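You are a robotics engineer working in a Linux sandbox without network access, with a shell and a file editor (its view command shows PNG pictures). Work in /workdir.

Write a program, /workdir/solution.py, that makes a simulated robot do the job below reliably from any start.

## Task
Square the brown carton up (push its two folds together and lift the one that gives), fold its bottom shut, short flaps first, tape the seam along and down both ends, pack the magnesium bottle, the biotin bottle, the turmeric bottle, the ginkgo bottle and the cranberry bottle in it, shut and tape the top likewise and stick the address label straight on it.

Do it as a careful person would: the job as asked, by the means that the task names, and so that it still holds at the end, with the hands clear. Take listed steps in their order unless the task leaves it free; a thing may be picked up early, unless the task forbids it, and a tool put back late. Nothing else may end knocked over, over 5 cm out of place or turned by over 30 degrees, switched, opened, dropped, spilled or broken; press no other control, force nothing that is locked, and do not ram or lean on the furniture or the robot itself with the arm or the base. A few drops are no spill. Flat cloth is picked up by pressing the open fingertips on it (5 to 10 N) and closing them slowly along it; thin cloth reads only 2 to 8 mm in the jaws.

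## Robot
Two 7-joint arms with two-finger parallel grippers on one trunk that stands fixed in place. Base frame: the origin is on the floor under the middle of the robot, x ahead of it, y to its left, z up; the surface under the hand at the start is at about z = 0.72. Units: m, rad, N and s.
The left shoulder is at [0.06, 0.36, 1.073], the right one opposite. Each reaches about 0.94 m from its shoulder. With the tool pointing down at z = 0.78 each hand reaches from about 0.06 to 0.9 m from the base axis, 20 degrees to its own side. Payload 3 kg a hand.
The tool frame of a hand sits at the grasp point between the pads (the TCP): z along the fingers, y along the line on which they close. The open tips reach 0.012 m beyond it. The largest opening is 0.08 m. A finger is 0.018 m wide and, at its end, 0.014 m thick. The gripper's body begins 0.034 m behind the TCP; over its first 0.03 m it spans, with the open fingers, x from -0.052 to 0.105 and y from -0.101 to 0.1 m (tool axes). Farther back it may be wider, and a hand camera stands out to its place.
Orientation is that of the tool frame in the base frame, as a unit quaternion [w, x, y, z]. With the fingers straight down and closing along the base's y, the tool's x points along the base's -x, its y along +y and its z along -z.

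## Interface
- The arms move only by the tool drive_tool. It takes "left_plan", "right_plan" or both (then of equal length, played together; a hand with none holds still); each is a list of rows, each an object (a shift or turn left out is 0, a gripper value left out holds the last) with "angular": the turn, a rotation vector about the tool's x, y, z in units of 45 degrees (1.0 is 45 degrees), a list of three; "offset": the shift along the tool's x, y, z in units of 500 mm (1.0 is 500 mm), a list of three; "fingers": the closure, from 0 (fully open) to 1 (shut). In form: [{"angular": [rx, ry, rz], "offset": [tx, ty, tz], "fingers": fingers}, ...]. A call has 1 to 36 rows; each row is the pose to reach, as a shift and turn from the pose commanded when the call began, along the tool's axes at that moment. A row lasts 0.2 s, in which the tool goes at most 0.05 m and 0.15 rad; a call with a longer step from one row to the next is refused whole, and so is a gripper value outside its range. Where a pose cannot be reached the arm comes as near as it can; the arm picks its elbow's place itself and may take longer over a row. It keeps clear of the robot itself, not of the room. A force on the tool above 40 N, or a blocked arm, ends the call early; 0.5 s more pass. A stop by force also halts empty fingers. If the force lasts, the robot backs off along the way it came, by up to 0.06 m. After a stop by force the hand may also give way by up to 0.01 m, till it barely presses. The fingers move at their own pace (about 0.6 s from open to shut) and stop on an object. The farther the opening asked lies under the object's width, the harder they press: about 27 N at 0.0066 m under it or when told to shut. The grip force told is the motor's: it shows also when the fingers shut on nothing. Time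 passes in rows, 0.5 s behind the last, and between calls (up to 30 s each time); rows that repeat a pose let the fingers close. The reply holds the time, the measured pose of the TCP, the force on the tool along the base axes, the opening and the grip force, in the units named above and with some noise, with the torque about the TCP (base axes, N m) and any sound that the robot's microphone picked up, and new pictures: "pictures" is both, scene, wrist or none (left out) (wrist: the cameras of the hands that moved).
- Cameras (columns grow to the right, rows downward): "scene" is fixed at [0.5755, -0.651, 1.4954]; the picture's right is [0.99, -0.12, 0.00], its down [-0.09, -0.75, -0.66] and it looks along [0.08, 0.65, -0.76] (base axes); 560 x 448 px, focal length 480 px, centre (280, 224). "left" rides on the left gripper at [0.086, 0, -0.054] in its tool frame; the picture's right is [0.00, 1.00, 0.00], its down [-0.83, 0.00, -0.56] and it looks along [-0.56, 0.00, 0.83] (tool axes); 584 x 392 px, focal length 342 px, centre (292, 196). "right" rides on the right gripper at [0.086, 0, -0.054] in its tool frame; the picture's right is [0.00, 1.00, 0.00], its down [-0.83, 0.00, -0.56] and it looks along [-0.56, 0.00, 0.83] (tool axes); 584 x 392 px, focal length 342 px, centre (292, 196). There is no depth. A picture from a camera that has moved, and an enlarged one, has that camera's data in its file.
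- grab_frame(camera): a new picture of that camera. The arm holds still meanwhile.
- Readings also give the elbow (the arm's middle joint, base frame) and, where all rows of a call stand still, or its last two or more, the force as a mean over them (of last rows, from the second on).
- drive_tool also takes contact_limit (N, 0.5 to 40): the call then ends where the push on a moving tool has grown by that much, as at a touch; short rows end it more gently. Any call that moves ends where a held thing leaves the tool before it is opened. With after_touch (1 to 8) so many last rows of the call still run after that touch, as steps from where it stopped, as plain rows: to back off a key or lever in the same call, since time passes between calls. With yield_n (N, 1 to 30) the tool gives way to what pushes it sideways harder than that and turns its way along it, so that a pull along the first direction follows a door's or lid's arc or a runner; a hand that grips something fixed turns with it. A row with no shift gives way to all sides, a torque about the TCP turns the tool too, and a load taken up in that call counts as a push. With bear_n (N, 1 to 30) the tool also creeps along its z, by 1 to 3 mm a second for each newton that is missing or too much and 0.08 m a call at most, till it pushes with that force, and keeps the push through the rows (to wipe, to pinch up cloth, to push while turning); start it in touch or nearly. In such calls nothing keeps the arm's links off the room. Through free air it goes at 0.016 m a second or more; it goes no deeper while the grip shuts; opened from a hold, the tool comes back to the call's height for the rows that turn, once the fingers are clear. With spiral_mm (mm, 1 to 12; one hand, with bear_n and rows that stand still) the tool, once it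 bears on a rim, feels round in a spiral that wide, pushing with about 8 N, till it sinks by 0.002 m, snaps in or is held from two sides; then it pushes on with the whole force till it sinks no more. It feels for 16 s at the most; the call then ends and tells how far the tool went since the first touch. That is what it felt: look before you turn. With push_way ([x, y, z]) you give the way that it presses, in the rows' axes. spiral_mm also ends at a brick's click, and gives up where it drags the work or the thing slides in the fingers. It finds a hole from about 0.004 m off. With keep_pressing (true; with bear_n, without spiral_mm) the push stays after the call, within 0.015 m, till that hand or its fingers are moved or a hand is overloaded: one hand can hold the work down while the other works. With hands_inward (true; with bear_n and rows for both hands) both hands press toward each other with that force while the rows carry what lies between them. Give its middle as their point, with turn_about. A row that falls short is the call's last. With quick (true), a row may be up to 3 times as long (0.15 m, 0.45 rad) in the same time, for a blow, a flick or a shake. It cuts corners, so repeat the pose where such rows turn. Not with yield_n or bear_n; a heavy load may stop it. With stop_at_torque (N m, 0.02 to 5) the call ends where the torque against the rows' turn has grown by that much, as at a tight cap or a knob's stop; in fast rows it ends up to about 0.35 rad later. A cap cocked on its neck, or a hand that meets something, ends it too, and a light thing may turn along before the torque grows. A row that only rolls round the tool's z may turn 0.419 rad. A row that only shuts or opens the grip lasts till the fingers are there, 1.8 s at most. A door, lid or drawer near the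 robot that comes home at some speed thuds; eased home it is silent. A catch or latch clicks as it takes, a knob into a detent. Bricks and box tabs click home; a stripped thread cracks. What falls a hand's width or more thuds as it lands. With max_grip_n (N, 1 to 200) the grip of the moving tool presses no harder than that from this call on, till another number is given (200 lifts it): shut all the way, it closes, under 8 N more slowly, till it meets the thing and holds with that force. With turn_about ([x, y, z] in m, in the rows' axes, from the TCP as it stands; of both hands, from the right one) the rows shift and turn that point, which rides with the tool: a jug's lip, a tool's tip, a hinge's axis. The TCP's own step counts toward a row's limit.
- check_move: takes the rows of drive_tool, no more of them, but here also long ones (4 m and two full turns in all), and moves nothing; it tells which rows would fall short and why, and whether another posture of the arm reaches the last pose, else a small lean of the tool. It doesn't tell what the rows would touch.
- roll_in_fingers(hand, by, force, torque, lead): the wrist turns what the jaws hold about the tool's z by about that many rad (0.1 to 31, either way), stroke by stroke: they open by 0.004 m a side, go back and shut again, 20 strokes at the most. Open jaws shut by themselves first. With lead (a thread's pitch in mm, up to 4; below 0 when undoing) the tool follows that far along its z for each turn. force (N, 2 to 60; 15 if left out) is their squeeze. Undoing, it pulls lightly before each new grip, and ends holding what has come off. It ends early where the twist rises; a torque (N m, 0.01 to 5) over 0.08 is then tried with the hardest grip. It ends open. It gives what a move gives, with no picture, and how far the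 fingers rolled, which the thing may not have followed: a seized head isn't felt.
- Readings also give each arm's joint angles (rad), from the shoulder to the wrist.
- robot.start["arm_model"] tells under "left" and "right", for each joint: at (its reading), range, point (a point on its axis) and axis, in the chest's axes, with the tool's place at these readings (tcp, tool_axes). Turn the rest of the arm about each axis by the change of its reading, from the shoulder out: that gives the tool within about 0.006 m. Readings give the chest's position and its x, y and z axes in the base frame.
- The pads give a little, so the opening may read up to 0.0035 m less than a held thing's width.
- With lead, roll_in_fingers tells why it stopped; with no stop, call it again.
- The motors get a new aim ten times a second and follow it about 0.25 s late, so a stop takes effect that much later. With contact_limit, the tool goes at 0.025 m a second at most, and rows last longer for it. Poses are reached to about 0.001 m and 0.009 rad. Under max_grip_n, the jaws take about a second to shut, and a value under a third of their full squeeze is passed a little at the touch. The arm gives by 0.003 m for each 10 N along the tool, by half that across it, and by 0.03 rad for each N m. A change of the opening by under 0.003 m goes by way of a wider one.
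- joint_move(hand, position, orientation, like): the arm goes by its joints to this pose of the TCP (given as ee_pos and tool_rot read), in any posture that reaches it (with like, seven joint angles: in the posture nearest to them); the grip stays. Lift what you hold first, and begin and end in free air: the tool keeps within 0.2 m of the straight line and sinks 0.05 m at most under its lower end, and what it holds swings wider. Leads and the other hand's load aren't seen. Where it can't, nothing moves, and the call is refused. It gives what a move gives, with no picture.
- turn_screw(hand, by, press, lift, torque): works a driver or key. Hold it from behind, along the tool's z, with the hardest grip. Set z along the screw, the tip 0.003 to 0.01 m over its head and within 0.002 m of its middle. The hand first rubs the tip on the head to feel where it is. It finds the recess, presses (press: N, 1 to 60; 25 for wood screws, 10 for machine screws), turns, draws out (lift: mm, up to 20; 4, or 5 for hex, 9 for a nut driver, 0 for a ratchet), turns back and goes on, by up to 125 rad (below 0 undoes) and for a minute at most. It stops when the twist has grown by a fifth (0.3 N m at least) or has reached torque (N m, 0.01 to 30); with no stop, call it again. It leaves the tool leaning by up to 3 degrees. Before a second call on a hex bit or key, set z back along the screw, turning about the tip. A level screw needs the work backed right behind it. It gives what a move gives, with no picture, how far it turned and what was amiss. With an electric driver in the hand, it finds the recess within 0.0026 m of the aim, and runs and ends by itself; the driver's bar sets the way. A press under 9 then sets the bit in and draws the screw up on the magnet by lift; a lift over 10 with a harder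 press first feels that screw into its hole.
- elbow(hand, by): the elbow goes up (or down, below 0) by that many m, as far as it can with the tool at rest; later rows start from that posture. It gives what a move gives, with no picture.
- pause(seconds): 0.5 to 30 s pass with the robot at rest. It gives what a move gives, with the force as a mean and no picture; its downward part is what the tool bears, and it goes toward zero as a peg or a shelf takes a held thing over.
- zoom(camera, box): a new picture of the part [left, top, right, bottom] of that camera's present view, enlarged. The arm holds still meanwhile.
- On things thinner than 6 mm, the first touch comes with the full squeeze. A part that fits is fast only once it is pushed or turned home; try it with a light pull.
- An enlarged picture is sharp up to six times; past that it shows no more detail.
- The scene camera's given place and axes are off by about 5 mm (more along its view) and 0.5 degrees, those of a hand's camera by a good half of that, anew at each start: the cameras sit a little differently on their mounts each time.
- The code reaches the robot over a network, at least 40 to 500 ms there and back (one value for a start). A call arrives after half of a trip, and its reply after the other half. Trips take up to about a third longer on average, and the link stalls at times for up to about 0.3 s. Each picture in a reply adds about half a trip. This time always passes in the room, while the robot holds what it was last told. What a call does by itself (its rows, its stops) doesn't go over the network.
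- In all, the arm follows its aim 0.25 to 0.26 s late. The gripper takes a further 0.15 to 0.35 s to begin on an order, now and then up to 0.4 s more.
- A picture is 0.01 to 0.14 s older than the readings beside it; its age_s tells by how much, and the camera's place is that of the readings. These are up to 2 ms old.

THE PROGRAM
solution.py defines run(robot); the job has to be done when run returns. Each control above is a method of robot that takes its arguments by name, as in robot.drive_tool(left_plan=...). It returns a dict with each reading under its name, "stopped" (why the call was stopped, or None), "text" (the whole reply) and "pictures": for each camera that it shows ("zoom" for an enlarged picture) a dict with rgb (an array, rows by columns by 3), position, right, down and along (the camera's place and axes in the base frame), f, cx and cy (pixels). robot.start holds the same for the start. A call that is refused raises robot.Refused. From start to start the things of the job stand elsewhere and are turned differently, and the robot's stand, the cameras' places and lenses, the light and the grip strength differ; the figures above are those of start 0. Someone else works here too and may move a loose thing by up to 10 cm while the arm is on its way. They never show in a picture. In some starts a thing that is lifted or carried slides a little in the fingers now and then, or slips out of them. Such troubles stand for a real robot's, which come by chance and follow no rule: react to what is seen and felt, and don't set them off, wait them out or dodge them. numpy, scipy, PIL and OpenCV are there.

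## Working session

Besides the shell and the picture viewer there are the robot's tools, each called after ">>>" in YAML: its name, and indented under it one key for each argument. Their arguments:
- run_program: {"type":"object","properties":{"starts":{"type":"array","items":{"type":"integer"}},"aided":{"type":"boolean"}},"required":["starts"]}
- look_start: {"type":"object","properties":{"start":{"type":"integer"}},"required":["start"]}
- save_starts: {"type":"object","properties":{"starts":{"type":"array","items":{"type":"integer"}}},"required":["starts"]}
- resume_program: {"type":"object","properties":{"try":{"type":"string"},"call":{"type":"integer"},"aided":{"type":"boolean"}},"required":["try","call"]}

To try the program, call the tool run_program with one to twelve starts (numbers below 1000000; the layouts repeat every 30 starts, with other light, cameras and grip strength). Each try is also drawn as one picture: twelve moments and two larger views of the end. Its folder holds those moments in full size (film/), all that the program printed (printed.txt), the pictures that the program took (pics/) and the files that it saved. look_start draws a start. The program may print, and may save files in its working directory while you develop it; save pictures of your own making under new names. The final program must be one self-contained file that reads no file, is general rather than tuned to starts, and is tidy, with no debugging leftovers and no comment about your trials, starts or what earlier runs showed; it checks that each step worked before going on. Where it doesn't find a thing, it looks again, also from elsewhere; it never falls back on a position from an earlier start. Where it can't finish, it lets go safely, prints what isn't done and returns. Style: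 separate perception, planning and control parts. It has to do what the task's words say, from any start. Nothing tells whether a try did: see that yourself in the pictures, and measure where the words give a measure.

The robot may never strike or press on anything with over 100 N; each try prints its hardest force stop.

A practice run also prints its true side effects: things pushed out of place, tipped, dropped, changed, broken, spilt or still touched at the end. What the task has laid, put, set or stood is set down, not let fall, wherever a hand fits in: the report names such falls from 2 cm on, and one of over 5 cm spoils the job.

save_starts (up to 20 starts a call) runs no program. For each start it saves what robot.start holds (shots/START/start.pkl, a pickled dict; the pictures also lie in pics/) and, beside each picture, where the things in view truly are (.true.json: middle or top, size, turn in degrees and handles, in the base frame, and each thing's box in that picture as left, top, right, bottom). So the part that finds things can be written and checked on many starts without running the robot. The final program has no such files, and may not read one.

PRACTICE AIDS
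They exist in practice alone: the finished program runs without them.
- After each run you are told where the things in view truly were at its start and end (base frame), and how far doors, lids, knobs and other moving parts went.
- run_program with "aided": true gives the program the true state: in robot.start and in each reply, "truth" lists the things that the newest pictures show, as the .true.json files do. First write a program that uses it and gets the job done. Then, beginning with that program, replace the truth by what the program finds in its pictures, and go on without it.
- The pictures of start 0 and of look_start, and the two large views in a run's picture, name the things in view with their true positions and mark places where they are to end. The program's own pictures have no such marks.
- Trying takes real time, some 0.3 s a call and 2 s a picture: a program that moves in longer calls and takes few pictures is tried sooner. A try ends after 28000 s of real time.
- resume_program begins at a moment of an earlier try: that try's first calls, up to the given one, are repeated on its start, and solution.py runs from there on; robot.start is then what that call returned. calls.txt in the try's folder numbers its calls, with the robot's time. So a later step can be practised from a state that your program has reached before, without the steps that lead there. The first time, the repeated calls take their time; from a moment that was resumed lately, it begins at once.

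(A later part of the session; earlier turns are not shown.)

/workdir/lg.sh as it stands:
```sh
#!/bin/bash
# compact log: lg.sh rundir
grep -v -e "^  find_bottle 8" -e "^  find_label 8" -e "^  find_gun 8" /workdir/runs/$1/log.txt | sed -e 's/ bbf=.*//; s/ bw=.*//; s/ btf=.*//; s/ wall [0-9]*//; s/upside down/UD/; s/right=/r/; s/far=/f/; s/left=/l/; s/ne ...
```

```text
truly, at the start (base frame, m): brown carton middle [0.701, -0.097, 0.722], turned -100.0 degrees; magnesium bottle middle [0.617, 0.143, 0.764], turned -88.0 degrees; brown carton inside top [0.652, -0.088, 0.798], turned -100.0 degrees; biotin bottle middle [0.625, 0.22, 0.758], turned -115.0 degrees; turmeric bottle middle [0.733, 0.113, 0.763], turned -68.0 degrees; ginkgo bottle middle [0.73, 0.216, 0.761], turned -88.0 degrees; cranberry bottle middle [0.838, 0.04, 0.762], turned -92.0 degrees; address label middle [0.936, 0.243, 0.795], turned -58.0 degrees; brown carton back wall middle [0.677, -0.244, 0.731], turned to 178.0 degrees (shut 90.0, open 0.0); brown carton back bottom flap middle [0.584, -0.229, 0.731], turned to 0.0 degrees (shut 90.0, open 0.0); brown carton back top flap middle [0.769, -0.26, 0.731], turned to 0.0 degrees (shut 90.0, open 0.0); brown carton front bottom flap middle [0.609, -0.081, 0.722], turned to 0.0 degrees (shut 90.0, open 0.0); brown carton left wall middle [0.706, -0.067, 0.728], turned to 2.0 degrees (shut 90.0, open 0.0); brown carton left bottom flap middle [0.618, -0.052, 0.728], turned to 0.0 degrees (shut 90.0, open 0.0); brown carton front top flap middle [0.794, -0.112, 0.722], turned to 0.0 degrees (shut 90.0, open 0.0); brown carton left top flap middle [0.795, -0.082, 0.728], turned to 0.0 degrees (shut 90.0, open 0.0)
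truly, at the end (base frame, m): brown carton middle [0.621, -0.046, 0.777], turned 0.0 degrees; magnesium bottle middle [0.623, -0.12, 0.768], turned -89.0 degrees; brown carton inside top [0.621, -0.123, 0.728], turned 0.0 degrees; biotin bottle middle [0.572, -0.15, 0.765], turned -116.0 degrees; turmeric bottle middle [0.733, 0.113, 0.763], turned -68.0 degrees; ginkgo bottle middle [0.73, 0.216, 0.761], turned -88.0 degrees; cranberry bottle middle [0.776, 0.162, 0.762], turned -92.0 degrees; address label middle [0.936, 0.243, 0.795], turned -58.0 degrees; brown carton left top flap middle [0.517, -0.122, 0.867], turned to 0.1 degrees (shut 90.0, open 0.0); brown carton front top flap middle [0.621, -0.008, 0.835], turned to -87.1 degrees (shut 90.0, open 0.0); brown carton back top flap middle [0.626, -0.238, 0.834], turned to -89.0 degrees (shut 90.0, open 0.0); brown carton left wall middle [0.517, -0.122, 0.777], turned to 87.6 degrees (shut 90.0, open 0.0); brown carton back wall middle [0.627, -0.199, 0.777], turned to 92.4 degrees (shut 90.0, open 0.0); brown carton right top flap middle [0.731, -0.123, 0.867], turned to -0.0 degrees (shut 90.0, open 0.0); brown carton left bottom flap middle [0.555, -0.121, 0.725], turned to 89.7 degrees (shut 90.0, open 0.0); brown carton front bottom flap middle [0.621, -0.084, 0.722], turned to 90.1 degrees (shut 90.0, open 0.0)
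truly, parts that move: brown carton back wall turns from 90 (shut) to 0 (open) degrees: 178 at the start, 45 to 178 on the way, 92.4 at the end; brown carton back bottom flap turns from 90 (shut) to 0 (open) degrees: 0 at the start, -1.3 to 90.3 on the way, 90 at the end; brown carton back top flap turns from 90 (shut) to 0 (open) degrees: 0 at the start, -166.6 to 2.1 on the way, -89 at the end; brown carton front bottom flap turns from 90 (shut) to 0 (open) degrees: 0 at the start, -1.4 to 90.3 on the way, 90.1 at the end; brown carton left wall turns from 90 (shut) to 0 (open) degrees: 2 at the start, 2 to 87.8 on the way, 87.6 at the end; brown carton left bottom flap turns from 90 (shut) to 0 (open) degrees: 0 at the start, 0 to 92.2 on the way, 89.7 at the end; brown carton front top flap turns from 90 (shut) to 0 (open) degrees: 0 at the start, -162.6 to 2 on the way, -87.1 at the end; brown carton left top flap turns from 90 (shut) to 0 (open) degrees: 0 at the start, 0 to 0.1 on the way, 0.1 at the end

start 64: the program ran to its end; ended at 2007 s after 966 calls; force stops 0; side effects: none; picture: runs/076_start64/film.png
truly, at the start (base frame, m): brown carton middle [0.692, -0.09, 0.722], turned -70.0 degrees; magnesium bottle middle [0.6, 0.132, 0.764], turned -85.0 degrees; brown carton inside top [0.646, -0.107, 0.798], turned -70.0 degrees; biotin bottle middle [0.628, 0.218, 0.758], turned -108.0 degrees; turmeric bottle middle [0.716, 0.114, 0.763], turned -73.0 degrees; ginkgo bottle middle [0.747, 0.254, 0.761], turned -74.0 degrees; cranberry bottle middle [0.834, 0.028, 0.762], turned -78.0 degrees; address label middle [0.929, 0.211, 0.795], turned -79.0 degrees; display hook middle [0.721, 0.363, 0.755], turned -90.0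 degrees; stand post middle [0.815, 0.375, 0.809], turned -90.0 degrees; display hook middle [0.721, 0.415, 0.755], turned -90.0 degrees; stand post middle [0.815, 0.455, 0.809], turned -90.0 degrees; display hook middle [0.721, 0.467, 0.755], turned -90.0 degrees; parts holder middle [0.755, 0.415, 0.742], turned -90.0 degrees; brown carton front bottom flap middle [0.604, -0.122, 0.722], turned to 0.0 degrees (shut 90.0, open 0.0); brown carton left bottom flap middle [0.598, -0.092, 0.728], turned to 0.0 degrees (shut 90.0, open 0.0)
truly, at the end (base frame, m): brown carton middle [0.626, -0.048, 0.778], turned 1.0 degrees; magnesium bottle middle [0.63, -0.125, 0.768], turned -84.0 degrees; brown carton inside top [0.627, -0.124, 0.728], turned 1.0 degrees; biotin bottle middle [0.582, -0.154, 0.765], turned -106.0 degrees; turmeric bottle middle [0.716, 0.114, 0.763], turned -73.0 degrees; ginkgo bottle middle [0.747, 0.254, 0.761], turned -74.0 degrees; cranberry bottle middle [0.775, 0.171, 0.762], turned -78.0 degrees; address label middle [0.929, 0.211, 0.795], turned -79.0 degrees; brown carton left top flap middle [0.523, -0.126, 0.867], turned to -0.3 degrees (shut 90.0, open 0.0); brown carton front top flap middle [0.625, -0.009, 0.835], turned to -87.2 degrees (shut 90.0, open 0.0); brown carton back top flap middle [0.636, -0.239, 0.835], turned to -87.2 degrees (shut 90.0, open 0.0); brown carton left wall middle [0.524, -0.126, 0.777], turned to 87.6 degrees (shut 90.0, open 0.0); brown carton back wall middle [0.635, -0.201, 0.777], turned to 92.4 degrees (shut 90.0, open 0.0); brown carton right top flap middle [0.737, -0.122, 0.867], turned to -0.0 degrees (shut 90.0, open 0.0); brown carton left bottom flap middle [0.562, -0.124, 0.726], turned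 to 89.7 degrees (shut 90.0, open 0.0); brown carton front bottom flap middle [0.627, -0.086, 0.722], turned to 90.0 degrees (shut 90.0, open 0.0)
truly, parts that move: brown carton front bottom flap turns from 90 (shut) to 0 (open) degrees: 0 at the start, -1.5 to 90.3 on the way, 90 at the end; brown carton left bottom flap turns from 90 (shut) to 0 (open) degrees: 0 at the start, 0 to 91.5 on the way, 89.7 at the end; brown carton back bottom flap turns from 90 (shut) to 0 (open) degrees: 0 at the start, -1.5 to 90.3 on the way, 89.9 at the end; brown carton left wall turns from 90 (shut) to 0 (open) degrees: 2 at the start, 2 to 87.9 on the way, 87.6 at the end; brown carton back wall turns from 90 (shut) to 0 (open) degrees: 178 at the start, 45 to 178 on the way, 92.4 at the end; brown carton left top flap turns from 90 (shut) to 0 (open) degrees: 0 at the start, -0.3 to 0.1 on the way, -0.3 at the end; brown carton front top flap turns from 90 (shut) to 0 (open) degrees: 0 at the start, -159.9 to 3.1 on the way, -87.2 at the end; brown carton right bottom flap turns from 90 (shut) to 0 (open) degrees: -0 at the start, -0 to 92 on the way, 89.7 at the end

start 65: the program ran to its end; ended at 737 s after 429 calls; force stops 0; side effects: none; picture: runs/076_start65/film.png
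truly, at the start (base frame, m): brown carton middle [0.708, -0.083, 0.722], turned -91.0 degrees; magnesium bottle middle [0.616, 0.142, 0.764], turned -96.0 degrees; brown carton inside top [0.659, -0.082, 0.798], turned -91.0 degrees; biotin bottle middle [0.671, 0.218, 0.758], turned -86.0 degrees; turmeric bottle middle [0.696, 0.104, 0.763], turned -62.0 degrees; ginkgo bottle middle [0.756, 0.234, 0.761], turned -69.0 degrees; cranberry bottle middle [0.793, 0.077, 0.762], turned -64.0 degrees; address label middle [0.912, 0.233, 0.795], turned -97.0 degrees; brown carton back wall middle [0.706, -0.233, 0.731], turned to 178.0 degrees (shut 90.0, open 0.0); brown carton back bottom flap middle [0.612, -0.232, 0.731], turned to 0.0 degrees (shut 90.0, open 0.0); brown carton back top flap middle [0.8, -0.235, 0.731], turned to 0.0 degrees (shut 90.0, open 0.0); brown carton front bottom flap middle [0.614, -0.082, 0.722], turned to 0.0 degrees (shut 90.0, open 0.0); brown carton left bottom flap middle [0.619, -0.052, 0.728], turned to 0.0 degrees (shut 90.0, open 0.0); brown carton left wall middle [0.709, -0.053, 0.728], turned to 2.0 degrees (shut 90.0, open 0.0); red tape gun middle [0.753, -0.411, 0.749], turned 9.0 degrees; brown carton front top flap middle [0.802, -0.085, 0.722], turned to 0.0 degrees (shut 90.0, open 0.0)
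truly, at the end (base frame, m): brown carton middle [0.515, 0.016, 0.777], turned 102.0 degrees; magnesium bottle middle [0.566, 0.035, 0.767], turned 24.0 degrees; brown carton inside top [0.59, 0.032, 0.728], turned 102.0 degrees; biotin bottle middle [0.625, 0.003, 0.765], turned 21.0 degrees; turmeric bottle middle [0.696, 0.104, 0.763], turned -62.0 degrees; ginkgo bottle middle [0.756, 0.234, 0.761], turned -69.0 degrees; cranberry bottle middle [0.793, 0.077, 0.762], turned -64.0 degrees; address label middle [0.912, 0.233, 0.795], turned -97.0 degrees; brown carton left top flap middle [0.612, -0.069, 0.867], turned to 0.0 degrees (shut 90.0, open 0.0); brown carton front top flap middle [0.478, 0.008, 0.836], turned to -85.8 degrees (shut 90.0, open 0.0); brown carton left wall middle [0.612, -0.069, 0.777], turned to 87.6 degrees (shut 90.0, open 0.0); brown carton back top flap middle [0.701, 0.062, 0.837], turned to -84.1 degrees (shut 90.0, open 0.0); brown carton right top flap middle [0.573, 0.118, 0.86], turned to 35.5 degrees (shut 90.0, open 0.0); brown carton back wall middle [0.664, 0.054, 0.777], turned to 92.4 degrees (shut 90.0, open 0.0); brown carton left bottom flap middle [0.603, -0.032, 0.725], turned to 89.7 degrees (shut 90.0, open 0.0); brown carton front bottom flap middle [0.553, 0.024, 0.722], turned to 90.0 degrees (shut 90.0, open 0.0)
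truly, parts that move: brown carton back wall turns from 90 (shut) to 0 (open) degrees: 178 at the start, 45 to 178 on the way, 92.4 at the end; brown carton back bottom flap turns from 90 (shut) to 0 (open) degrees: 0 at the start, -1.5 to 90.3 on the way, 90 at the end; brown carton back top flap turns from 90 (shut) to 0 (open) degrees: 0 at the start, -159.1 to 1.9 on the way, -84.1 at the end; brown carton front bottom flap turns from 90 (shut) to 0 (open) degrees: 0 at the start, -1.5 to 90.3 on the way, 90 at the end; brown carton left bottom flap turns from 90 (shut) to 0 (open) degrees: 0 at the start, 0 to 91.6 on the way, 89.7 at the end; brown carton left wall turns from 90 (shut) to 0 (open) degrees: 2 at the start, 2 to 88.4 on the way, 87.6 at the end; brown carton front top flap turns from 90 (shut) to 0 (open) degrees: 0 at the start, -160.9 to 3.6 on the way, -85.8 at the end; brown carton left top flap turns from 90 (shut) to 0 (open) degrees: 0 at the start, 0 to 0.2 on the way, 0 at the end
Giving up: the turmeric bottle is nowhere to be seen
Not done: packing the turmeric bottle; packing the ginkgo bottle; packing the cranberry bottle; shutting and taping the top; sticking the label on

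start 66: the program ran to its end; ended at 1699 s after 938 calls; force stops 0; side effects: none; picture: runs/076_start66/film.png
truly, at the start (base frame, m): brown carton middle [0.685, -0.04, 0.722], turned -89.0 degrees; magnesium bottle middle [0.606, 0.142, 0.764], turned -87.0 degrees; brown carton inside top [0.636, -0.041, 0.798], turned -89.0 degrees; biotin bottle middle [0.669, 0.266, 0.758], turned -89.0 degrees; turmeric bottle middle [0.723, 0.12, 0.763], turned -66.0 degrees; ginkgo bottle middle [0.744, 0.243, 0.761], turned -76.0 degrees; cranberry bottle middle [0.825, 0.176, 0.762], turned -101.0 degrees; address label middle [0.941, 0.172, 0.795], turned -98.0 degrees; brown carton back bottom flap middle [0.595, -0.192, 0.731], turned to 0.0 degrees (shut 90.0, open 0.0); brown carton back wall middle [0.689, -0.189, 0.731], turned to 178.0 degrees (shut 90.0, open 0.0); brown carton front bottom flap middle [0.592, -0.042, 0.722], turned to 0.0 degrees (shut 90.0, open 0.0); brown carton left bottom flap middle [0.595, -0.012, 0.728], turned to 0.0 degrees (shut 90.0, open 0.0); brown carton back top flap middle [0.783, -0.187, 0.731], turned to 0.0 degrees (shut 90.0, open 0.0); red tape gun middle [0.738, -0.39, 0.749], turned 8.0 degrees; brown carton left wall middle [0.685, -0.01, 0.728], turned to 2.0 degrees (shut 90.0, open 0.0); brown carton front top flap middle [0.779, -0.037, 0.722], turned to 0.0 degrees (shut 90.0, open 0.0)
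truly, at the end (base frame, m): brown carton middle [0.622, -0.049, 0.777], turned 0.0 degrees; magnesium bottle middle [0.626, -0.124, 0.768], turned -86.0 degrees; brown carton inside top [0.623, -0.125, 0.728], turned 0.0 degrees; biotin bottle middle [0.578, -0.154, 0.765], turned -89.0 degrees; turmeric bottle middle [0.723, 0.12, 0.763], turned -66.0 degrees; ginkgo bottle middle [0.744, 0.243, 0.761], turned -76.0 degrees; cranberry bottle middle [0.825, 0.176, 0.762], turned -101.0 degrees; address label middle [0.941, 0.172, 0.795], turned -98.0 degrees; brown carton left top flap middle [0.519, -0.126, 0.867], turned to 0.0 degrees (shut 90.0, open 0.0); brown carton front top flap middle [0.622, -0.01, 0.835], turned to -87.1 degrees (shut 90.0, open 0.0); brown carton back top flap middle [0.63, -0.24, 0.835], turned to -87.0 degrees (shut 90.0, open 0.0); brown carton left wall middle [0.519, -0.126, 0.777], turned to 87.6 degrees (shut 90.0, open 0.0); brown carton back wall middle [0.629, -0.202, 0.777], turned to 92.4 degrees (shut 90.0, open 0.0); brown carton right top flap middle [0.733, -0.124, 0.867], turned to -0.0 degrees (shut 90.0, open 0.0); brown carton left bottom flap middle [0.557, -0.124, 0.725], turned to 89.7 degrees (shut 90.0, open 0.0); brown carton front bottom flap middle [0.623, -0.087, 0.722], turned to 90.1 degrees (shut 90.0, open 0.0)
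truly, parts that move: brown carton back bottom flap turns from 90 (shut) to 0 (open) degrees: 0 at the start, -1.4 to 90.3 on the way, 90 at the end; brown carton back wall turns from 90 (shut) to 0 (open) degrees: 178 at the start, 45 to 178 on the way, 92.4 at the end; brown carton front bottom flap turns from 90 (shut) to 0 (open) degrees: 0 at the start, -1.5 to 90.3 on the way, 90.1 at the end; brown carton left bottom flap turns from 90 (shut) to 0 (open) degrees: 0 at the start, 0 to 91.3 on the way, 89.7 at the end; brown carton back top flap turns from 90 (shut) to 0 (open) degrees: 0 at the start, -163.1 to 3.1 on the way, -87 at the end; brown carton left wall turns from 90 (shut) to 0 (open) degrees: 2 at the start, 2 to 87.8 on the way, 87.6 at the end; brown carton front top flap turns from 90 (shut) to 0 (open) degrees: 0 at the start, -163.9 to 1.8 on the way, -87.1 at the end; brown carton left top flap turns from 90 (shut) to 0 (open) degrees: 0 at the start, 0 to 0.1 on the way, 0 at the end

start 67: the program ran to its end; ended at 926 s after 520 calls; force stops 1, the hardest at 40 N; side effects: none; picture: runs/076_start67/film.png
truly, at the start (base frame, m): brown carton middle [0.744, -0.03, 0.722], turned -93.0 degrees; magnesium bottle middle [0.607, 0.13, 0.764], turned -75.0 degrees; brown carton inside top [0.694, -0.027, 0.798], turned -93.0 degrees; biotin bottle middle [0.685, 0.232, 0.758], turned -102.0 degrees; turmeric bottle middle [0.7, 0.128, 0.763], turned -59.0 degrees; ginkgo bottle middle [0.766, 0.242, 0.761], turned -114.0 degrees; cranberry bottle middle [0.824, 0.147, 0.762], turned -115.0 degrees; address label middle [0.935, 0.201, 0.795], turned -80.0 degrees; brown carton back bottom flap middle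 [0.643, -0.175, 0.731], turned to 0.0 degrees (shut 90.0, open 0.0); brown carton right bottom flap middle [0.645, -0.205, 0.724], turned to -0.0 degrees (shut 90.0, open 0.0); brown carton front bottom flap middle [0.65, -0.025, 0.722], turned to 0.0 degrees (shut 90.0, open 0.0); display hook middle [0.721, 0.363, 0.755], turned -90.0 degrees; brown carton left bottom flap middle [0.655, 0.005, 0.728], turned to 0.0 degrees (shut 90.0, open 0.0); display hook middle [0.721, 0.415, 0.755], turned -90.0 degrees; brown carton back wall middle [0.737, -0.179, 0.731], turned to 178.0 degrees (shut 90.0, open 0.0); stand post middle [0.815, 0.375, 0.809], turned -90.0 degrees
truly, at the end (base frame, m): brown carton middle [0.501, 0.06, 0.777], turned 97.0 degrees; magnesium bottle middle [0.565, 0.076, 0.767], turned 31.0 degrees; biotin bottle middle [0.599, 0.039, 0.765], turned -18.0 degrees; ginkgo bottle middle [0.766, 0.242, 0.761], turned -114.0 degrees; cranberry bottle middle [0.824, 0.147, 0.762], turned -115.0 degrees; address label middle [0.935, 0.201, 0.795], turned -80.0 degrees; brown carton right top flap middle [0.568, 0.155, 0.859], turned to 38.0 degrees (shut 90.0, open 0.0); brown carton front top flap middle [0.463, 0.056, 0.836], turned to -86.0 degrees (shut 90.0, open 0.0); brown carton left top flap middle [0.59, -0.035, 0.867], turned to -1.1 degrees (shut 90.0, open 0.0); brown carton back top flap middle [0.69, 0.089, 0.836], turned to -85.2 degrees (shut 90.0, open 0.0); brown carton right wall middle [0.564, 0.178, 0.777], turned to 87.7 degrees (shut 90.0, open 0.0); brown carton back wall middle [0.653, 0.084, 0.777], turned to 92.3 degrees (shut 90.0, open 0.0); brown carton left wall middle [0.59, -0.034, 0.777], turned to 87.7 degrees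 (shut 90.0, open 0.0); brown carton right bottom flap middle [0.57, 0.141, 0.725], turned to 89.7 degrees (shut 90.0, open 0.0); brown carton front bottom flap middle [0.539, 0.065, 0.722], turned to 90.0 degrees (shut 90.0, open 0.0); brown carton back bottom flap middle [0.615, 0.08, 0.722], turned to 90.0 degrees (shut 90.0, open 0.0)
truly, parts that move: brown carton back bottom flap turns from 90 (shut) to 0 (open) degrees: 0 at the start, -1.3 to 90.3 on the way, 90 at the end; brown carton right bottom flap turns from 90 (shut) to 0 (open) degrees: -0 at the start, -0 to 92.4 on the way, 89.7 at the end; brown carton front bottom flap turns from 90 (shut) to 0 (open) degrees: 0 at the start, -1.3 to 90.3 on the way, 90 at the end; brown carton left bottom flap turns from 90 (shut) to 0 (open) degrees: 0 at the start, 0 to 91.8 on the way, 89.7 at the end; brown carton back wall turns from 90 (shut) to 0 (open) degrees: 178 at the start, 45 to 178 on the way, 92.3 at the end; brown carton right wall turns from 90 (shut) to 0 (open) degrees: 2 at the start, 2 to 135 on the way, 87.7 at the end; brown carton left wall turns from 90 (shut) to 0 (open) degrees: 2 at the start, 2 to 87.8 on the way, 87.7 at the end; brown carton left top flap turns from 90 (shut) to 0 (open) degrees: 0 at the start, -1.1 to 0.2 on the way, -1.1 at the end
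Trying again: the carton cannot be made out
Trying again: the carton cannot be made out
Trying again: the carton cannot be made out
Trying again: the carton cannot be made out
Trying again: the carton cannot be made out
Trying again: the carton cannot be made out
Trying again: the carton cannot be made out
Trying again: the carton cannot be made out
Trying again: the carton cannot be made out
Trying again: the carton cannot be made out
Trying again: the carton cannot be made out
Trying again: the carton cannot be made out
Trying again: the carton cannot be made out
Giving up: the carton cannot be made out
Not done: packing the turmeric bottle; packing the ginkgo bottle; packing the cranberry bottle; shutting and taping the top; sticking the label on

start 68: the program ran to its end; ended at 792 s after 395 calls; force stops 0; side effects: none; picture: runs/076_start68/film.png
truly, at the start (base frame, m): brown carton middle [0.704, -0.089, 0.722], turned -96.0 degrees; magnesium bottle middle [0.6, 0.138, 0.764], turned -98.0 degrees; brown carton inside top [0.655, -0.084, 0.798], turned -96.0 degrees; biotin bottle middle [0.618, 0.222, 0.758], turned -91.0 degrees; turmeric bottle middle [0.677, 0.09, 0.763], turned -30.0 degrees; ginkgo bottle middle [0.736, 0.253, 0.761], turned -81.0 degrees; cranberry bottle middle [0.768, 0.13, 0.762], turned -61.0 degrees; address label middle [0.925, 0.161, 0.795], turned -115.0 degrees; brown carton back bottom flap middle [0.596, -0.229, 0.731], turned to 0.0 degrees (shut 90.0, open 0.0); brown carton back wall middle [0.69, -0.238, 0.731], turned to 178.0 degrees (shut 90.0, open 0.0); brown carton right wall middle [0.687, -0.268, 0.724], turned to 2.0 degrees (shut 90.0, open 0.0); brown carton front bottom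 flap middle [0.611, -0.08, 0.722], turned to 0.0 degrees (shut 90.0, open 0.0); brown carton left bottom flap middle [0.617, -0.05, 0.728], turned to 0.0 degrees (shut 90.0, open 0.0); brown carton back top flap middle [0.783, -0.247, 0.731], turned to 0.0 degrees (shut 90.0, open 0.0); brown carton left wall middle [0.707, -0.059, 0.728], turned to 2.0 degrees (shut 90.0, open 0.0); display hook middle [0.721, 0.363, 0.755], turned -90.0 degrees
truly, at the end (base frame, m): brown carton middle [0.548, 0.027, 0.777], turned 46.0 degrees; magnesium bottle middle [0.634, 0.03, 0.751], turned -41.0 degrees; brown carton inside top [0.604, -0.025, 0.728], turned 46.0 degrees; biotin bottle middle [0.684, -0.003, 0.748], turned -41.0 degrees; turmeric bottle middle [0.714, 0.148, 0.744], turned -38.0 degrees; ginkgo bottle middle [0.736, 0.253, 0.761], turned -81.0 degrees; cranberry bottle middle [0.768, 0.13, 0.762], turned -61.0 degrees; address label middle [0.925, 0.161, 0.795], turned -115.0 degrees; brown carton front top flap middle [0.52, 0.054, 0.834], turned to -88.2 degrees (shut 90.0, open 0.0); brown carton left top flap middle [0.532, -0.101, 0.867], turned to -0.5 degrees (shut 90.0, open 0.0); brown carton right top flap middle [0.655, 0.027, 0.842], turned to 71.1 degrees (shut 90.0, open 0.0); brown carton left wall middle [0.532, -0.101, 0.777], turned to 87.6 degrees (shut 90.0, open 0.0); brown carton back top flap middle [0.691, -0.1, 0.834], turned to -87.9 degrees (shut 90.0, open 0.0); brown carton right wall middle [0.679, 0.054, 0.777], turned to 87.6 degrees (shut 90.0, open 0.0); brown carton back wall middle [0.664, -0.074, 0.777], turned to 92.4 degrees (shut 90.0, open 0.0); brown carton front bottom flap middle [0.576, 0.001, 0.722], turned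 to 90.0 degrees (shut 90.0, open 0.0)
truly, parts that move: brown carton back bottom flap turns from 90 (shut) to 0 (open) degrees: 0 at the start, -1.5 to 90.3 on the way, 90 at the end; brown carton back wall turns from 90 (shut) to 0 (open) degrees: 178 at the start, 45 to 178 on the way, 92.4 at the end; brown carton right wall turns from 90 (shut) to 0 (open) degrees: 2 at the start, 2 to 135 on the way, 87.6 at the end; brown carton front bottom flap turns from 90 (shut) to 0 (open) degrees: 0 at the start, -1.5 to 90.3 on the way, 90 at the end; brown carton left bottom flap turns from 90 (shut) to 0 (open) degrees: 0 at the start, 0 to 91.7 on the way, 89.7 at the end; brown carton back top flap turns from 90 (shut) to 0 (open) degrees: 0 at the start, -165.8 to 3.4 on the way, -87.9 at the end; brown carton left wall turns from 90 (shut) to 0 (open) degrees: 2 at the start, 2 to 87.8 on the way, 87.6 at the end; brown carton left top flap turns from 90 (shut) to 0 (open) degrees: 0 at the start, -0.5 to 0.1 on the way, -0.5 at the end
Trying again: the carton cannot be made out
Trying again: the carton cannot be made out
Trying again: the carton cannot be made out
Trying again: the fingers did not catch the turmeric bottle

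start 69: the program ran to its end; ended at 905 s after 422 calls; force stops 1, the hardest at 56 N; side effects: none; picture: runs/076_start69/film.png
truly, at the start (base frame, m): brown carton middle [0.684, -0.042, 0.722], turned -71.0 degrees; magnesium bottle middle [0.606, 0.123, 0.764], turned -65.0 degrees; brown carton inside top [0.637, -0.058, 0.798], turned -71.0 degrees; biotin bottle middle [0.704, 0.239, 0.758], turned -109.0 degrees; turmeric bottle middle [0.715, 0.125, 0.763], turned -65.0 degrees; ginkgo bottle middle [0.79, 0.197, 0.761], turned -81.0 degrees; cranberry bottle middle [0.866, 0.064, 0.762], turned -100.0 degrees; address label middle [0.913, 0.213, 0.795], turned -111.0 degrees; brown carton front bottom flap middle [0.595, -0.072, 0.722], turned to 0.0 degrees (shut 90.0, open 0.0); brown carton left bottom flap middle [0.589, -0.043, 0.728], turned to 0.0 degrees (shut 90.0, open 0.0); brown carton back bottom flap middle [0.643, -0.214, 0.731], turned to 0.0 degrees (shut 90.0, open 0.0); display hook middle [0.721, 0.363, 0.755], turned -90.0 degrees; brown carton left wall middle [0.674, -0.014, 0.728], turned to 2.0 degrees (shut 90.0, open 0.0); brown carton back wall middle [0.732, -0.184, 0.731], turned to 178.0 degrees (shut 90.0, open 0.0); display hook middle [0.721, 0.415, 0.755], turned -90.0 degrees; stand post middle [0.815, 0.375, 0.809], turned -90.0 degrees
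truly, at the end (base frame, m): brown carton middle [0.519, 0.121, 0.778], turned 89.0 degrees; magnesium bottle middle [0.594, 0.128, 0.768], turned 24.0 degrees; ginkgo bottle middle [0.79, 0.197, 0.761], turned -81.0 degrees; cranberry bottle middle [0.658, 0.26, 0.762], turned -147.0 degrees; address label middle [0.913, 0.213, 0.795], turned -111.0 degrees; brown carton left top flap middle [0.595, 0.013, 0.867], turned to -4.2 degrees (shut 90.0, open 0.0); brown carton left wall middle [0.595, 0.016, 0.777], turned to 87.7 degrees (shut 90.0, open 0.0); brown carton back top flap middle [0.711, 0.124, 0.835], turned to -86.9 degrees (shut 90.0, open 0.0); brown carton front top flap middle [0.481, 0.122, 0.836], turned to -85.1 degrees (shut 90.0, open 0.0); brown carton right top flap middle [0.599, 0.197, 0.848], turned to 60.4 degrees (shut 90.0, open 0.0); brown carton back wall middle [0.673, 0.125, 0.777], turned to 92.3 degrees (shut 90.0, open 0.0); brown carton front bottom flap middle [0.558, 0.121, 0.722], turned to 90.0 degrees (shut 90.0, open 0.0)
truly, parts that move: brown carton front bottom flap turns from 90 (shut) to 0 (open) degrees: 0 at the start, -1.5 to 90.3 on the way, 90 at the end; brown carton left bottom flap turns from 90 (shut) to 0 (open) degrees: 0 at the start, 0 to 91.3 on the way, 89.7 at the end; brown carton back bottom flap turns from 90 (shut) to 0 (open) degrees: 0 at the start, -1.5 to 90.3 on the way, 89.9 at the end; brown carton left wall turns from 90 (shut) to 0 (open) degrees: 2 at the start, 2 to 87.9 on the way, 87.7 at the end; brown carton back wall turns from 90 (shut) to 0 (open) degrees: 178 at the start, 45 to 178 on the way, 92.3 at the end; brown carton left top flap turns from 90 (shut) to 0 (open) degrees: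 0 at the start, -6.6 to 0 on the way, -4.2 at the end; brown carton front top flap turns from 90 (shut) to 0 (open) degrees: 0 at the start, -152.9 to 2.7 on the way, -85.1 at the end; brown carton right bottom flap turns from 90 (shut) to 0 (open) degrees: -0 at the start, -0 to 92 on the way, 89.7 at the end
Trying again: it found no way there; nothing moved
Giving up: the turmeric bottle is nowhere to be seen
Not done: packing the turmeric bottle; packing the ginkgo bottle; packing the cranberry bottle; shutting and taping the top; sticking the label on

start 70: the program crashed; ended at 349 s after 191 calls; force stops 0; side effects: none; picture: runs/076_start70/film.png
truly, at the start (base frame, m): brown carton middle [0.687, -0.041, 0.722], turned -99.0 degrees; magnesium bottle middle [0.629, 0.133, 0.764], turned -58.0 degrees; brown carton inside top [0.638, -0.033, 0.798], turned -99.0 degrees; biotin bottle middle [0.627, 0.226, 0.758], turned -136.0 degrees; turmeric bottle middle [0.719, 0.121, 0.763], turned -67.0 degrees; ginkgo bottle middle [0.74, 0.246, 0.761], turned -69.0 degrees; cranberry bottle middle [0.824, 0.101, 0.762], turned -102.0 degrees; address label middle [0.926, 0.249, 0.795], turned -65.0 degrees; brown carton back wall middle [0.663, -0.189, 0.731], turned to 178.0 degrees (shut 90.0, open 0.0); brown carton back bottom flap middle [0.57, -0.174, 0.731], turned to 0.0 degrees (shut 90.0, open 0.0); brown carton back top flap middle [0.756, -0.204, 0.731], turned to 0.0 degrees (shut 90.0, open 0.0); red tape gun middle [0.785, -0.417, 0.749], turned 2.0 degrees; display hook middle [0.721, 0.363, 0.755], turned -90.0 degrees; brown carton front bottom flap middle [0.594, -0.026, 0.722], turned to 0.0 degrees (shut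 90.0, open 0.0); brown carton left wall middle [0.692, -0.011, 0.728], turned to 2.0 degrees (shut 90.0, open 0.0); brown carton front top flap middle [0.78, -0.056, 0.722], turned to 0.0 degrees (shut 90.0, open 0.0)
truly, at the end (base frame, m): brown carton middle [0.647, -0.049, 0.851], turned 180.0 degrees; magnesium bottle middle [0.629, 0.133, 0.764], turned -58.0 degrees; biotin bottle middle [0.627, 0.226, 0.758], turned -136.0 degrees; turmeric bottle middle [0.719, 0.121, 0.763], turned -67.0 degrees; ginkgo bottle middle [0.74, 0.246, 0.761], turned -69.0 degrees; cranberry bottle middle [0.824, 0.101, 0.762], turned -102.0 degrees; address label middle [0.926, 0.249, 0.795], turned -65.0 degrees; brown carton right bottom flap middle [0.576, -0.127, 0.904], turned to 88.2 degrees (shut 90.0, open 0.0); brown carton back bottom flap middle [0.643, -0.172, 0.931], turned to 52.2 degrees (shut 90.0, open 0.0); brown carton front bottom flap middle [0.647, -0.079, 0.93], turned to 52.3 degrees (shut 90.0, open 0.0); brown carton left bottom flap middle [0.713, -0.125, 0.904], turned to 88.2 degrees (shut 90.0, open 0.0); brown carton right wall middle [0.538, -0.126, 0.851], turned to 88.5 degrees (shut 90.0, open 0.0); brown carton back wall middle [0.643, -0.203, 0.851], turned to 91.5 degrees (shut 90.0, open 0.0); brown carton left wall middle [0.752, -0.126, 0.851], turned to 88.5 degrees (shut 90.0, open 0.0); brown carton right top flap middle [0.538, -0.126, 0.762], turned to -0.0 degrees (shut 90.0, open 0.0); brown carton front top flap middle [0.647, -0.05, 0.758], turned to 1.1 degrees (shut 90.0, open 0.0)
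truly, parts that move: brown carton back wall turns from 90 (shut) to 0 (open) degrees: 178 at the start, 45 to 178 on the way, 91.5 at the end; brown carton back bottom flap turns from 90 (shut) to 0 (open) degrees: 0 at the start, -1.4 to 90.3 on the way, 52.2 at the end; brown carton back top flap turns from 90 (shut) to 0 (open) degrees: 0 at the start, -2 to 2.1 on the way, 1.9 at the end; brown carton front bottom flap turns from 90 (shut) to 0 (open) degrees: 0 at the start, -1.5 to 90.3 on the way, 52.3 at the end; brown carton left wall turns from 90 (shut) to 0 (open) degrees: 2 at the start, 2 to 88.5 on the way, 88.5 at the end; brown carton front top flap turns from 90 (shut) to 0 (open) degrees: 0 at the start, 0 to 1.7 on the way, 1.1 at the end; brown carton left bottom flap turns from 90 (shut) to 0 (open) degrees: 0 at the start, 0 to 92.3 on the way, 88.2 at the end; brown carton left top flap turns from 90 (shut) to 0 (open) degrees: 0 at the start, 0 to 0 on the way, 0 at the end
^^^^^^^^^^^^^^^^^^^^^^^^^^^^^^^^^
  File "solution.py", line 1152, in _drive
    raise Trouble(f"the {hand} hand does not reach its goal")
<run_path>.Trouble: the right hand does not reach its goal

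During handling of the above exception, another exception occurred:

Traceback (most recent call last):
  File "solution.py", line 2010, in run
    job.run()
    ~~~~~~~^^
  File "solution.py", line 1281, in run
    self.work()
    ~~~~~~~~~^^
  File "solution.py", line 1299, in work
    self.back_off()
    ~~~~~~~~~~~~~^^
  File "solution.py", line 1438, in back_off
    arms.rise(HIGH - 0.04)
    ~~~~~~~~~^^^^^^^^^^^^^
  File "solution.py", line 1201, in rise
    self.move(**low)
    ~~~~~~~~~^^^^^^^
  File "solution.py", line 1134, in move
    return any(self._drive({hand: row[i:i + 36] for hand, row in rows.items()}, arguments)
  File "solution.py", line 1134, in <genexpr>
    return any(self._drive({hand: row[i:i + 36] for hand, row in rows.items()}, arguments)
               ~~~~~~~~~~~^^^^^^^^^^^^^^^^^^^^^^^^^^^^^^^^^^^^^^^^^^^^^^^^^^^^^^^^^^^^^^^^
  File "solution.py", line 1152, in _drive
    raise Trouble(f"the {hand} hand does not reach its goal")
<run_path>.Trouble: the left hand does not reach its goal

During handling of the above exception, another exception occurred:

Traceback (most recent call last):
  File "solution.py", line 2102, in run
    try: _run(_R)
         ~~~~^^^^
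  File "solution.py", line 2013, in run
    job.back_off()
    ~~~~~~~~~~~~^^
  File "solution.py", line 1438, in back_off
    arms.rise(HIGH - 0.04)
    ~~~~~~~~~^^^^^^^^^^^^^
  File "solution.py", line 1201, in rise
    self.move(**low)
    ~~~~~~~~~^^^^^^^
  File "solution.py", line 1134, in move
    return any(self._drive({hand: row[i:i + 36] for hand, row in rows.items()}, arguments)
  File "solution.py", line 1134, in <genexpr>
    return any(self._drive({hand: row[i:i + 36] for hand, row in rows.items()}, arguments)
               ~~~~~~~~~~~^^^^^^^^^^^^^^^^^^^^^^^^^^^^^^^^^^^^^^^^^^^^^^^^^^^^^^^^^^^^^^^^
  File "solution.py", line 1152, in _drive
    raise Trouble(f"the {hand} hand does not reach its goal")
<run_path>.Trouble: the left hand does not reach its goal

start 71: the program ran to its end; ended at 835 s after 434 calls; force stops 0; side effects: none; picture: runs/076_start71/film.png
truly, at the start (base frame, m): brown carton middle [0.677, -0.1, 0.722], turned -81.0 degrees; magnesium bottle middle [0.615, 0.064, 0.764], turned -65.0 degrees; brown carton inside top [0.628, -0.108, 0.798], turned -81.0 degrees; biotin bottle middle [0.646, 0.216, 0.758], turned -135.0 degrees; turmeric bottle middle [0.698, 0.089, 0.763], turned -48.0 degrees; ginkgo bottle middle [0.733, 0.191, 0.761], turned -85.0 degrees; cranberry bottle middle [0.857, 0.082, 0.762], turned -120.0 degrees; address label middle [0.923, 0.215, 0.795], turned -97.0 degrees; brown carton back bottom flap middle [0.608, -0.263, 0.731], turned to 0.0 degrees (shut 90.0, open 0.0); brown carton right bottom flap middle [0.617, -0.292, 0.724], turned to -0.0 degrees (shut 90.0, open 0.0); brown carton front bottom flap middle [0.584, -0.115, 0.722], turned to 0.0 degrees (shut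 90.0, open 0.0); brown carton back wall middle [0.701, -0.248, 0.731], turned to 178.0 degrees (shut 90.0, open 0.0); brown carton left bottom flap middle [0.583, -0.085, 0.728], turned to 0.0 degrees (shut 90.0, open 0.0); brown carton right wall middle [0.706, -0.278, 0.724], turned to 2.0 degrees (shut 90.0, open 0.0); display hook middle [0.721, 0.363, 0.755], turned -90.0 degrees; brown carton left wall middle [0.672, -0.07, 0.728], turned to 2.0 degrees (shut 90.0, open 0.0)
truly, at the end (base frame, m): brown carton middle [0.533, 0.052, 0.777], turned 109.0 degrees; magnesium bottle middle [0.58, 0.067, 0.768], turned 50.0 degrees; biotin bottle middle [0.601, -0.006, 0.765], turned -45.0 degrees; turmeric bottle middle [0.706, 0.109, 0.763], turned -69.0 degrees; ginkgo bottle middle [0.733, 0.191, 0.761], turned -85.0 degrees; cranberry bottle middle [0.777, 0.123, 0.762], turned -120.0 degrees; address label middle [0.923, 0.215, 0.795], turned -97.0 degrees; brown carton left top flap middle [0.64, -0.02, 0.867], turned to 0.2 degrees (shut 90.0, open 0.0); brown carton front top flap middle [0.497, 0.04, 0.836], turned to -85.9 degrees (shut 90.0, open 0.0); brown carton left wall middle [0.64, -0.02, 0.777], turned to 87.5 degrees (shut 90.0, open 0.0); brown carton right top flap middle [0.577, 0.161, 0.86], turned to 36.1 degrees (shut 90.0, open 0.0); brown carton back top flap middle [0.712, 0.122, 0.835], turned to -86.9 degrees (shut 90.0, open 0.0); brown carton left bottom flap middle [0.626, 0.016, 0.726], turned to 89.7 degrees (shut 90.0, open 0.0); brown carton back wall middle [0.676, 0.11, 0.778], turned to 92.5 degrees (shut 90.0, open 0.0); brown carton front bottom flap middle [0.569, 0.065, 0.722], turned to 90.0 degrees (shut 90.0,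 open 0.0); brown carton back bottom flap middle [0.64, 0.097, 0.722], turned to 89.9 degrees (shut 90.0, open 0.0)
truly, parts that move: brown carton back bottom flap turns from 90 (shut) to 0 (open) degrees: 0 at the start, -1.5 to 90.3 on the way, 89.9 at the end; brown carton right bottom flap turns from 90 (shut) to 0 (open) degrees: -0 at the start, -0 to 92.1 on the way, 89.7 at the end; brown carton front bottom flap turns from 90 (shut) to 0 (open) degrees: 0 at the start, -1.5 to 90.3 on the way, 90 at the end; brown carton back wall turns from 90 (shut) to 0 (open) degrees: 178 at the start, 45 to 178 on the way, 92.5 at the end; brown carton left bottom flap turns from 90 (shut) to 0 (open) degrees: 0 at the start, 0 to 91.3 on the way, 89.7 at the end; brown carton right wall turns from 90 (shut) to 0 (open) degrees: 2 at the start, 2 to 135 on the way, 87.5 at the end; brown carton left wall turns from 90 (shut) to 0 (open) degrees: 2 at the start, 2 to 87.6 on the way, 87.5 at the end; brown carton left top flap turns from 90 (shut) to 0 (open) degrees: 0 at the start, 0 to 0.2 on the way, 0.2 at the end
Trying again: it found no way there; nothing moved
Giving up: the turmeric bottle is nowhere to be seen
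Not done: packing the turmeric bottle; packing the ginkgo bottle; packing the cranberry bottle; shutting and taping the top; sticking the label on
```

```bash
cd /workdir; ./lg.sh 076_start65 150 | tail -32; grep -n "STEP pack" runs/076_start65/log.txt
```

```text
STEP pack call 323 t=552
  find_bottle 326 magnesium x=0.617 y=0.142 yaw=0 stance=upright 
  see 331 upright x=0.625 y=-0.120 yaw=-1 c92 r-86 f0 l-87 n0 sup 0.97  
  find_bottle 339 biotin x=0.673 y=0.219 yaw=0 stance=upright 
  see 344 upright x=0.625 y=-0.120 yaw=-1 c92 r-86 f0 l-86 n1 sup 0.99  
  find_bottle 351 turmeric None 
  find_bottle 356 turmeric x=0.697 y=0.104 yaw=0 stance=upright 
  find_bottle 359 turmeric None 
  find_bottle 364 turmeric x=0.697 y=0.103 yaw=0 stance=upright 
  find_bottle 367 turmeric None 
  find_bottle 372 turmeric x=0.697 y=0.104 yaw=0 stance=upright 
  find_bottle 375 turmeric x=0.461 y=0.106 yaw=-74 stance=lying 
  find_bottle 380 turmeric x=0.697 y=0.104 yaw=0 stance=upright 
  find_bottle 383 turmeric None 
  find_bottle 388 turmeric x=0.697 y=0.103 yaw=0 stance=upright 
  find_bottle 391 turmeric None 
  find_bottle 396 turmeric x=0.697 y=0.104 yaw=0 stance=upright 
  find_bottle 399 turmeric x=0.538 y=0.111 yaw=-89 stance=lying 
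  find_bottle 404 turmeric None 
  find_bottle 406 turmeric None 
  find_bottle 408 turmeric x=0.696 y=0.104 yaw=0 stance=upright 
  find_bottle 411 turmeric None 
  find_bottle 416 turmeric None 
  find_bottle 418 turmeric None 
  find_bottle 420 turmeric None 
  find_bottle 422 turmeric None 
  find_bottle 424 turmeric None 
  find_bottle 426 turmeric None 
  find_bottle 428 turmeric None 
PRINT Giving up: the turmeric is nowhere to be seen
PRINT Not done: packing the turmeric; packing the ginkgo bottle; packing the cranberry bottle; shutting and taping the top; sticking the label on
END t=737 calls 429
49:STEP pack call 323 t=552 wall 701
```

```bash
cd /workdir; for s in 60 63 66; do echo == $s; ./lg.sh 076_start$s 130 | grep -A14 "STEP pack" | head -18; done
```

```text
== 60
STEP pack call 317 t=552
  find_bottle 320 magnesium x=0.618 y=0.086 yaw=0 stance=upright 
  see 325 upright x=0.624 y=-0.120 yaw=0 c93 r-87 f0 l-86 n0 sup 0.95  
  find_bottle 333 biotin x=0.648 y=0.243 yaw=0 stance=upright 
  see 338 upright x=0.625 y=-0.120 yaw=0 c93 r-87 f0 l-86 n0 sup 0.95  
  find_bottle 345 turmeric x=0.425 y=0.011 yaw=122 stance=lying 
  find_bottle 350 turmeric x=0.721 y=0.124 yaw=0 stance=upright 
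  find_bottle 353 turmeric None 
  find_bottle 358 turmeric x=0.721 y=0.125 yaw=0 stance=upright 
  find_bottle 361 turmeric None 
  find_bottle 366 turmeric x=0.721 y=0.124 yaw=0 stance=upright 
  find_bottle 369 turmeric None 
  find_bottle 374 turmeric x=0.721 y=0.125 yaw=0 stance=upright 
  find_bottle 377 turmeric None 
  find_bottle 382 turmeric x=0.721 y=0.125 yaw=0 stance=upright 
--
STEP pack call 452 t=803
  find_bottle 456 turmeric None 
== 63
STEP pack call 307 t=569
  find_bottle 310 magnesium x=0.617 y=0.142 yaw=0 stance=upright 
  see 315 upright x=0.623 y=-0.120 yaw=-1 c93 r-89 f0 l-86 n-0 sup 0.91  
  find_bottle 323 biotin x=0.626 y=0.222 yaw=0 stance=upright 
  see 328 upright x=0.623 y=-0.120 yaw=-1 c93 r-89 f0 l-86 n-0 sup 0.94  
  find_bottle 335 turmeric None 
  find_bottle 340 turmeric x=0.735 y=0.112 yaw=0 stance=upright 
  find_bottle 343 turmeric x=0.534 y=0.037 yaw=99 stance=lying 
  find_bottle 348 turmeric x=0.734 y=0.111 yaw=0 stance=upright 
  find_bottle 351 turmeric x=0.444 y=0.005 yaw=117 stance=lying 
  find_bottle 356 turmeric x=0.735 y=0.112 yaw=0 stance=upright 
  find_bottle 359 turmeric x=0.431 y=0.009 yaw=105 stance=lying 
  find_bottle 364 turmeric x=0.735 y=0.112 yaw=0 stance=upright 
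  find_bottle 367 turmeric x=0.421 y=0.006 yaw=95 stance=lying 
  find_bottle 372 turmeric x=0.735 y=0.112 yaw=0 stance=upright 
--
STEP pack call 442 t=836
  find_bottle 446 turmeric x=0.442 y=0.004 yaw=116 stance=lying 
== 66
STEP pack call 295 t=503
  find_bottle 298 magnesium x=0.606 y=0.139 yaw=0 stance=upright 
  see 303 upright x=0.626 y=-0.123 yaw=-0 c93 r-87 f-0 l-86 n-0 sup 1.00  
  find_bottle 311 biotin x=0.668 y=0.266 yaw=0 stance=upright 
  see 316 upright x=0.627 y=-0.123 yaw=-0 c93 r-87 f-0 l-86 n-0 sup 0.99  
  find_bottle 323 turmeric None 
  find_bottle 328 turmeric x=0.723 y=0.119 yaw=0 stance=upright 
  find_bottle 331 turmeric x=0.454 y=0.006 yaw=126 stance=lying 
  find_bottle 336 turmeric x=0.724 y=0.118 yaw=0 stance=upright 
  find_bottle 339 turmeric x=0.433 y=0.010 yaw=117 stance=lying 
  find_bottle 344 turmeric x=0.724 y=0.118 yaw=0 stance=upright 
  find_bottle 347 turmeric x=0.434 y=0.006 yaw=114 stance=lying 
  find_bottle 352 turmeric x=0.724 y=0.118 yaw=0 stance=upright 
  find_bottle 355 turmeric None 
  find_bottle 360 turmeric x=0.724 y=0.118 yaw=0 stance=upright 
--
STEP pack call 430 t=750
  find_bottle 434 turmeric x=0.428 y=0.005 yaw=126 stance=lying 
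```

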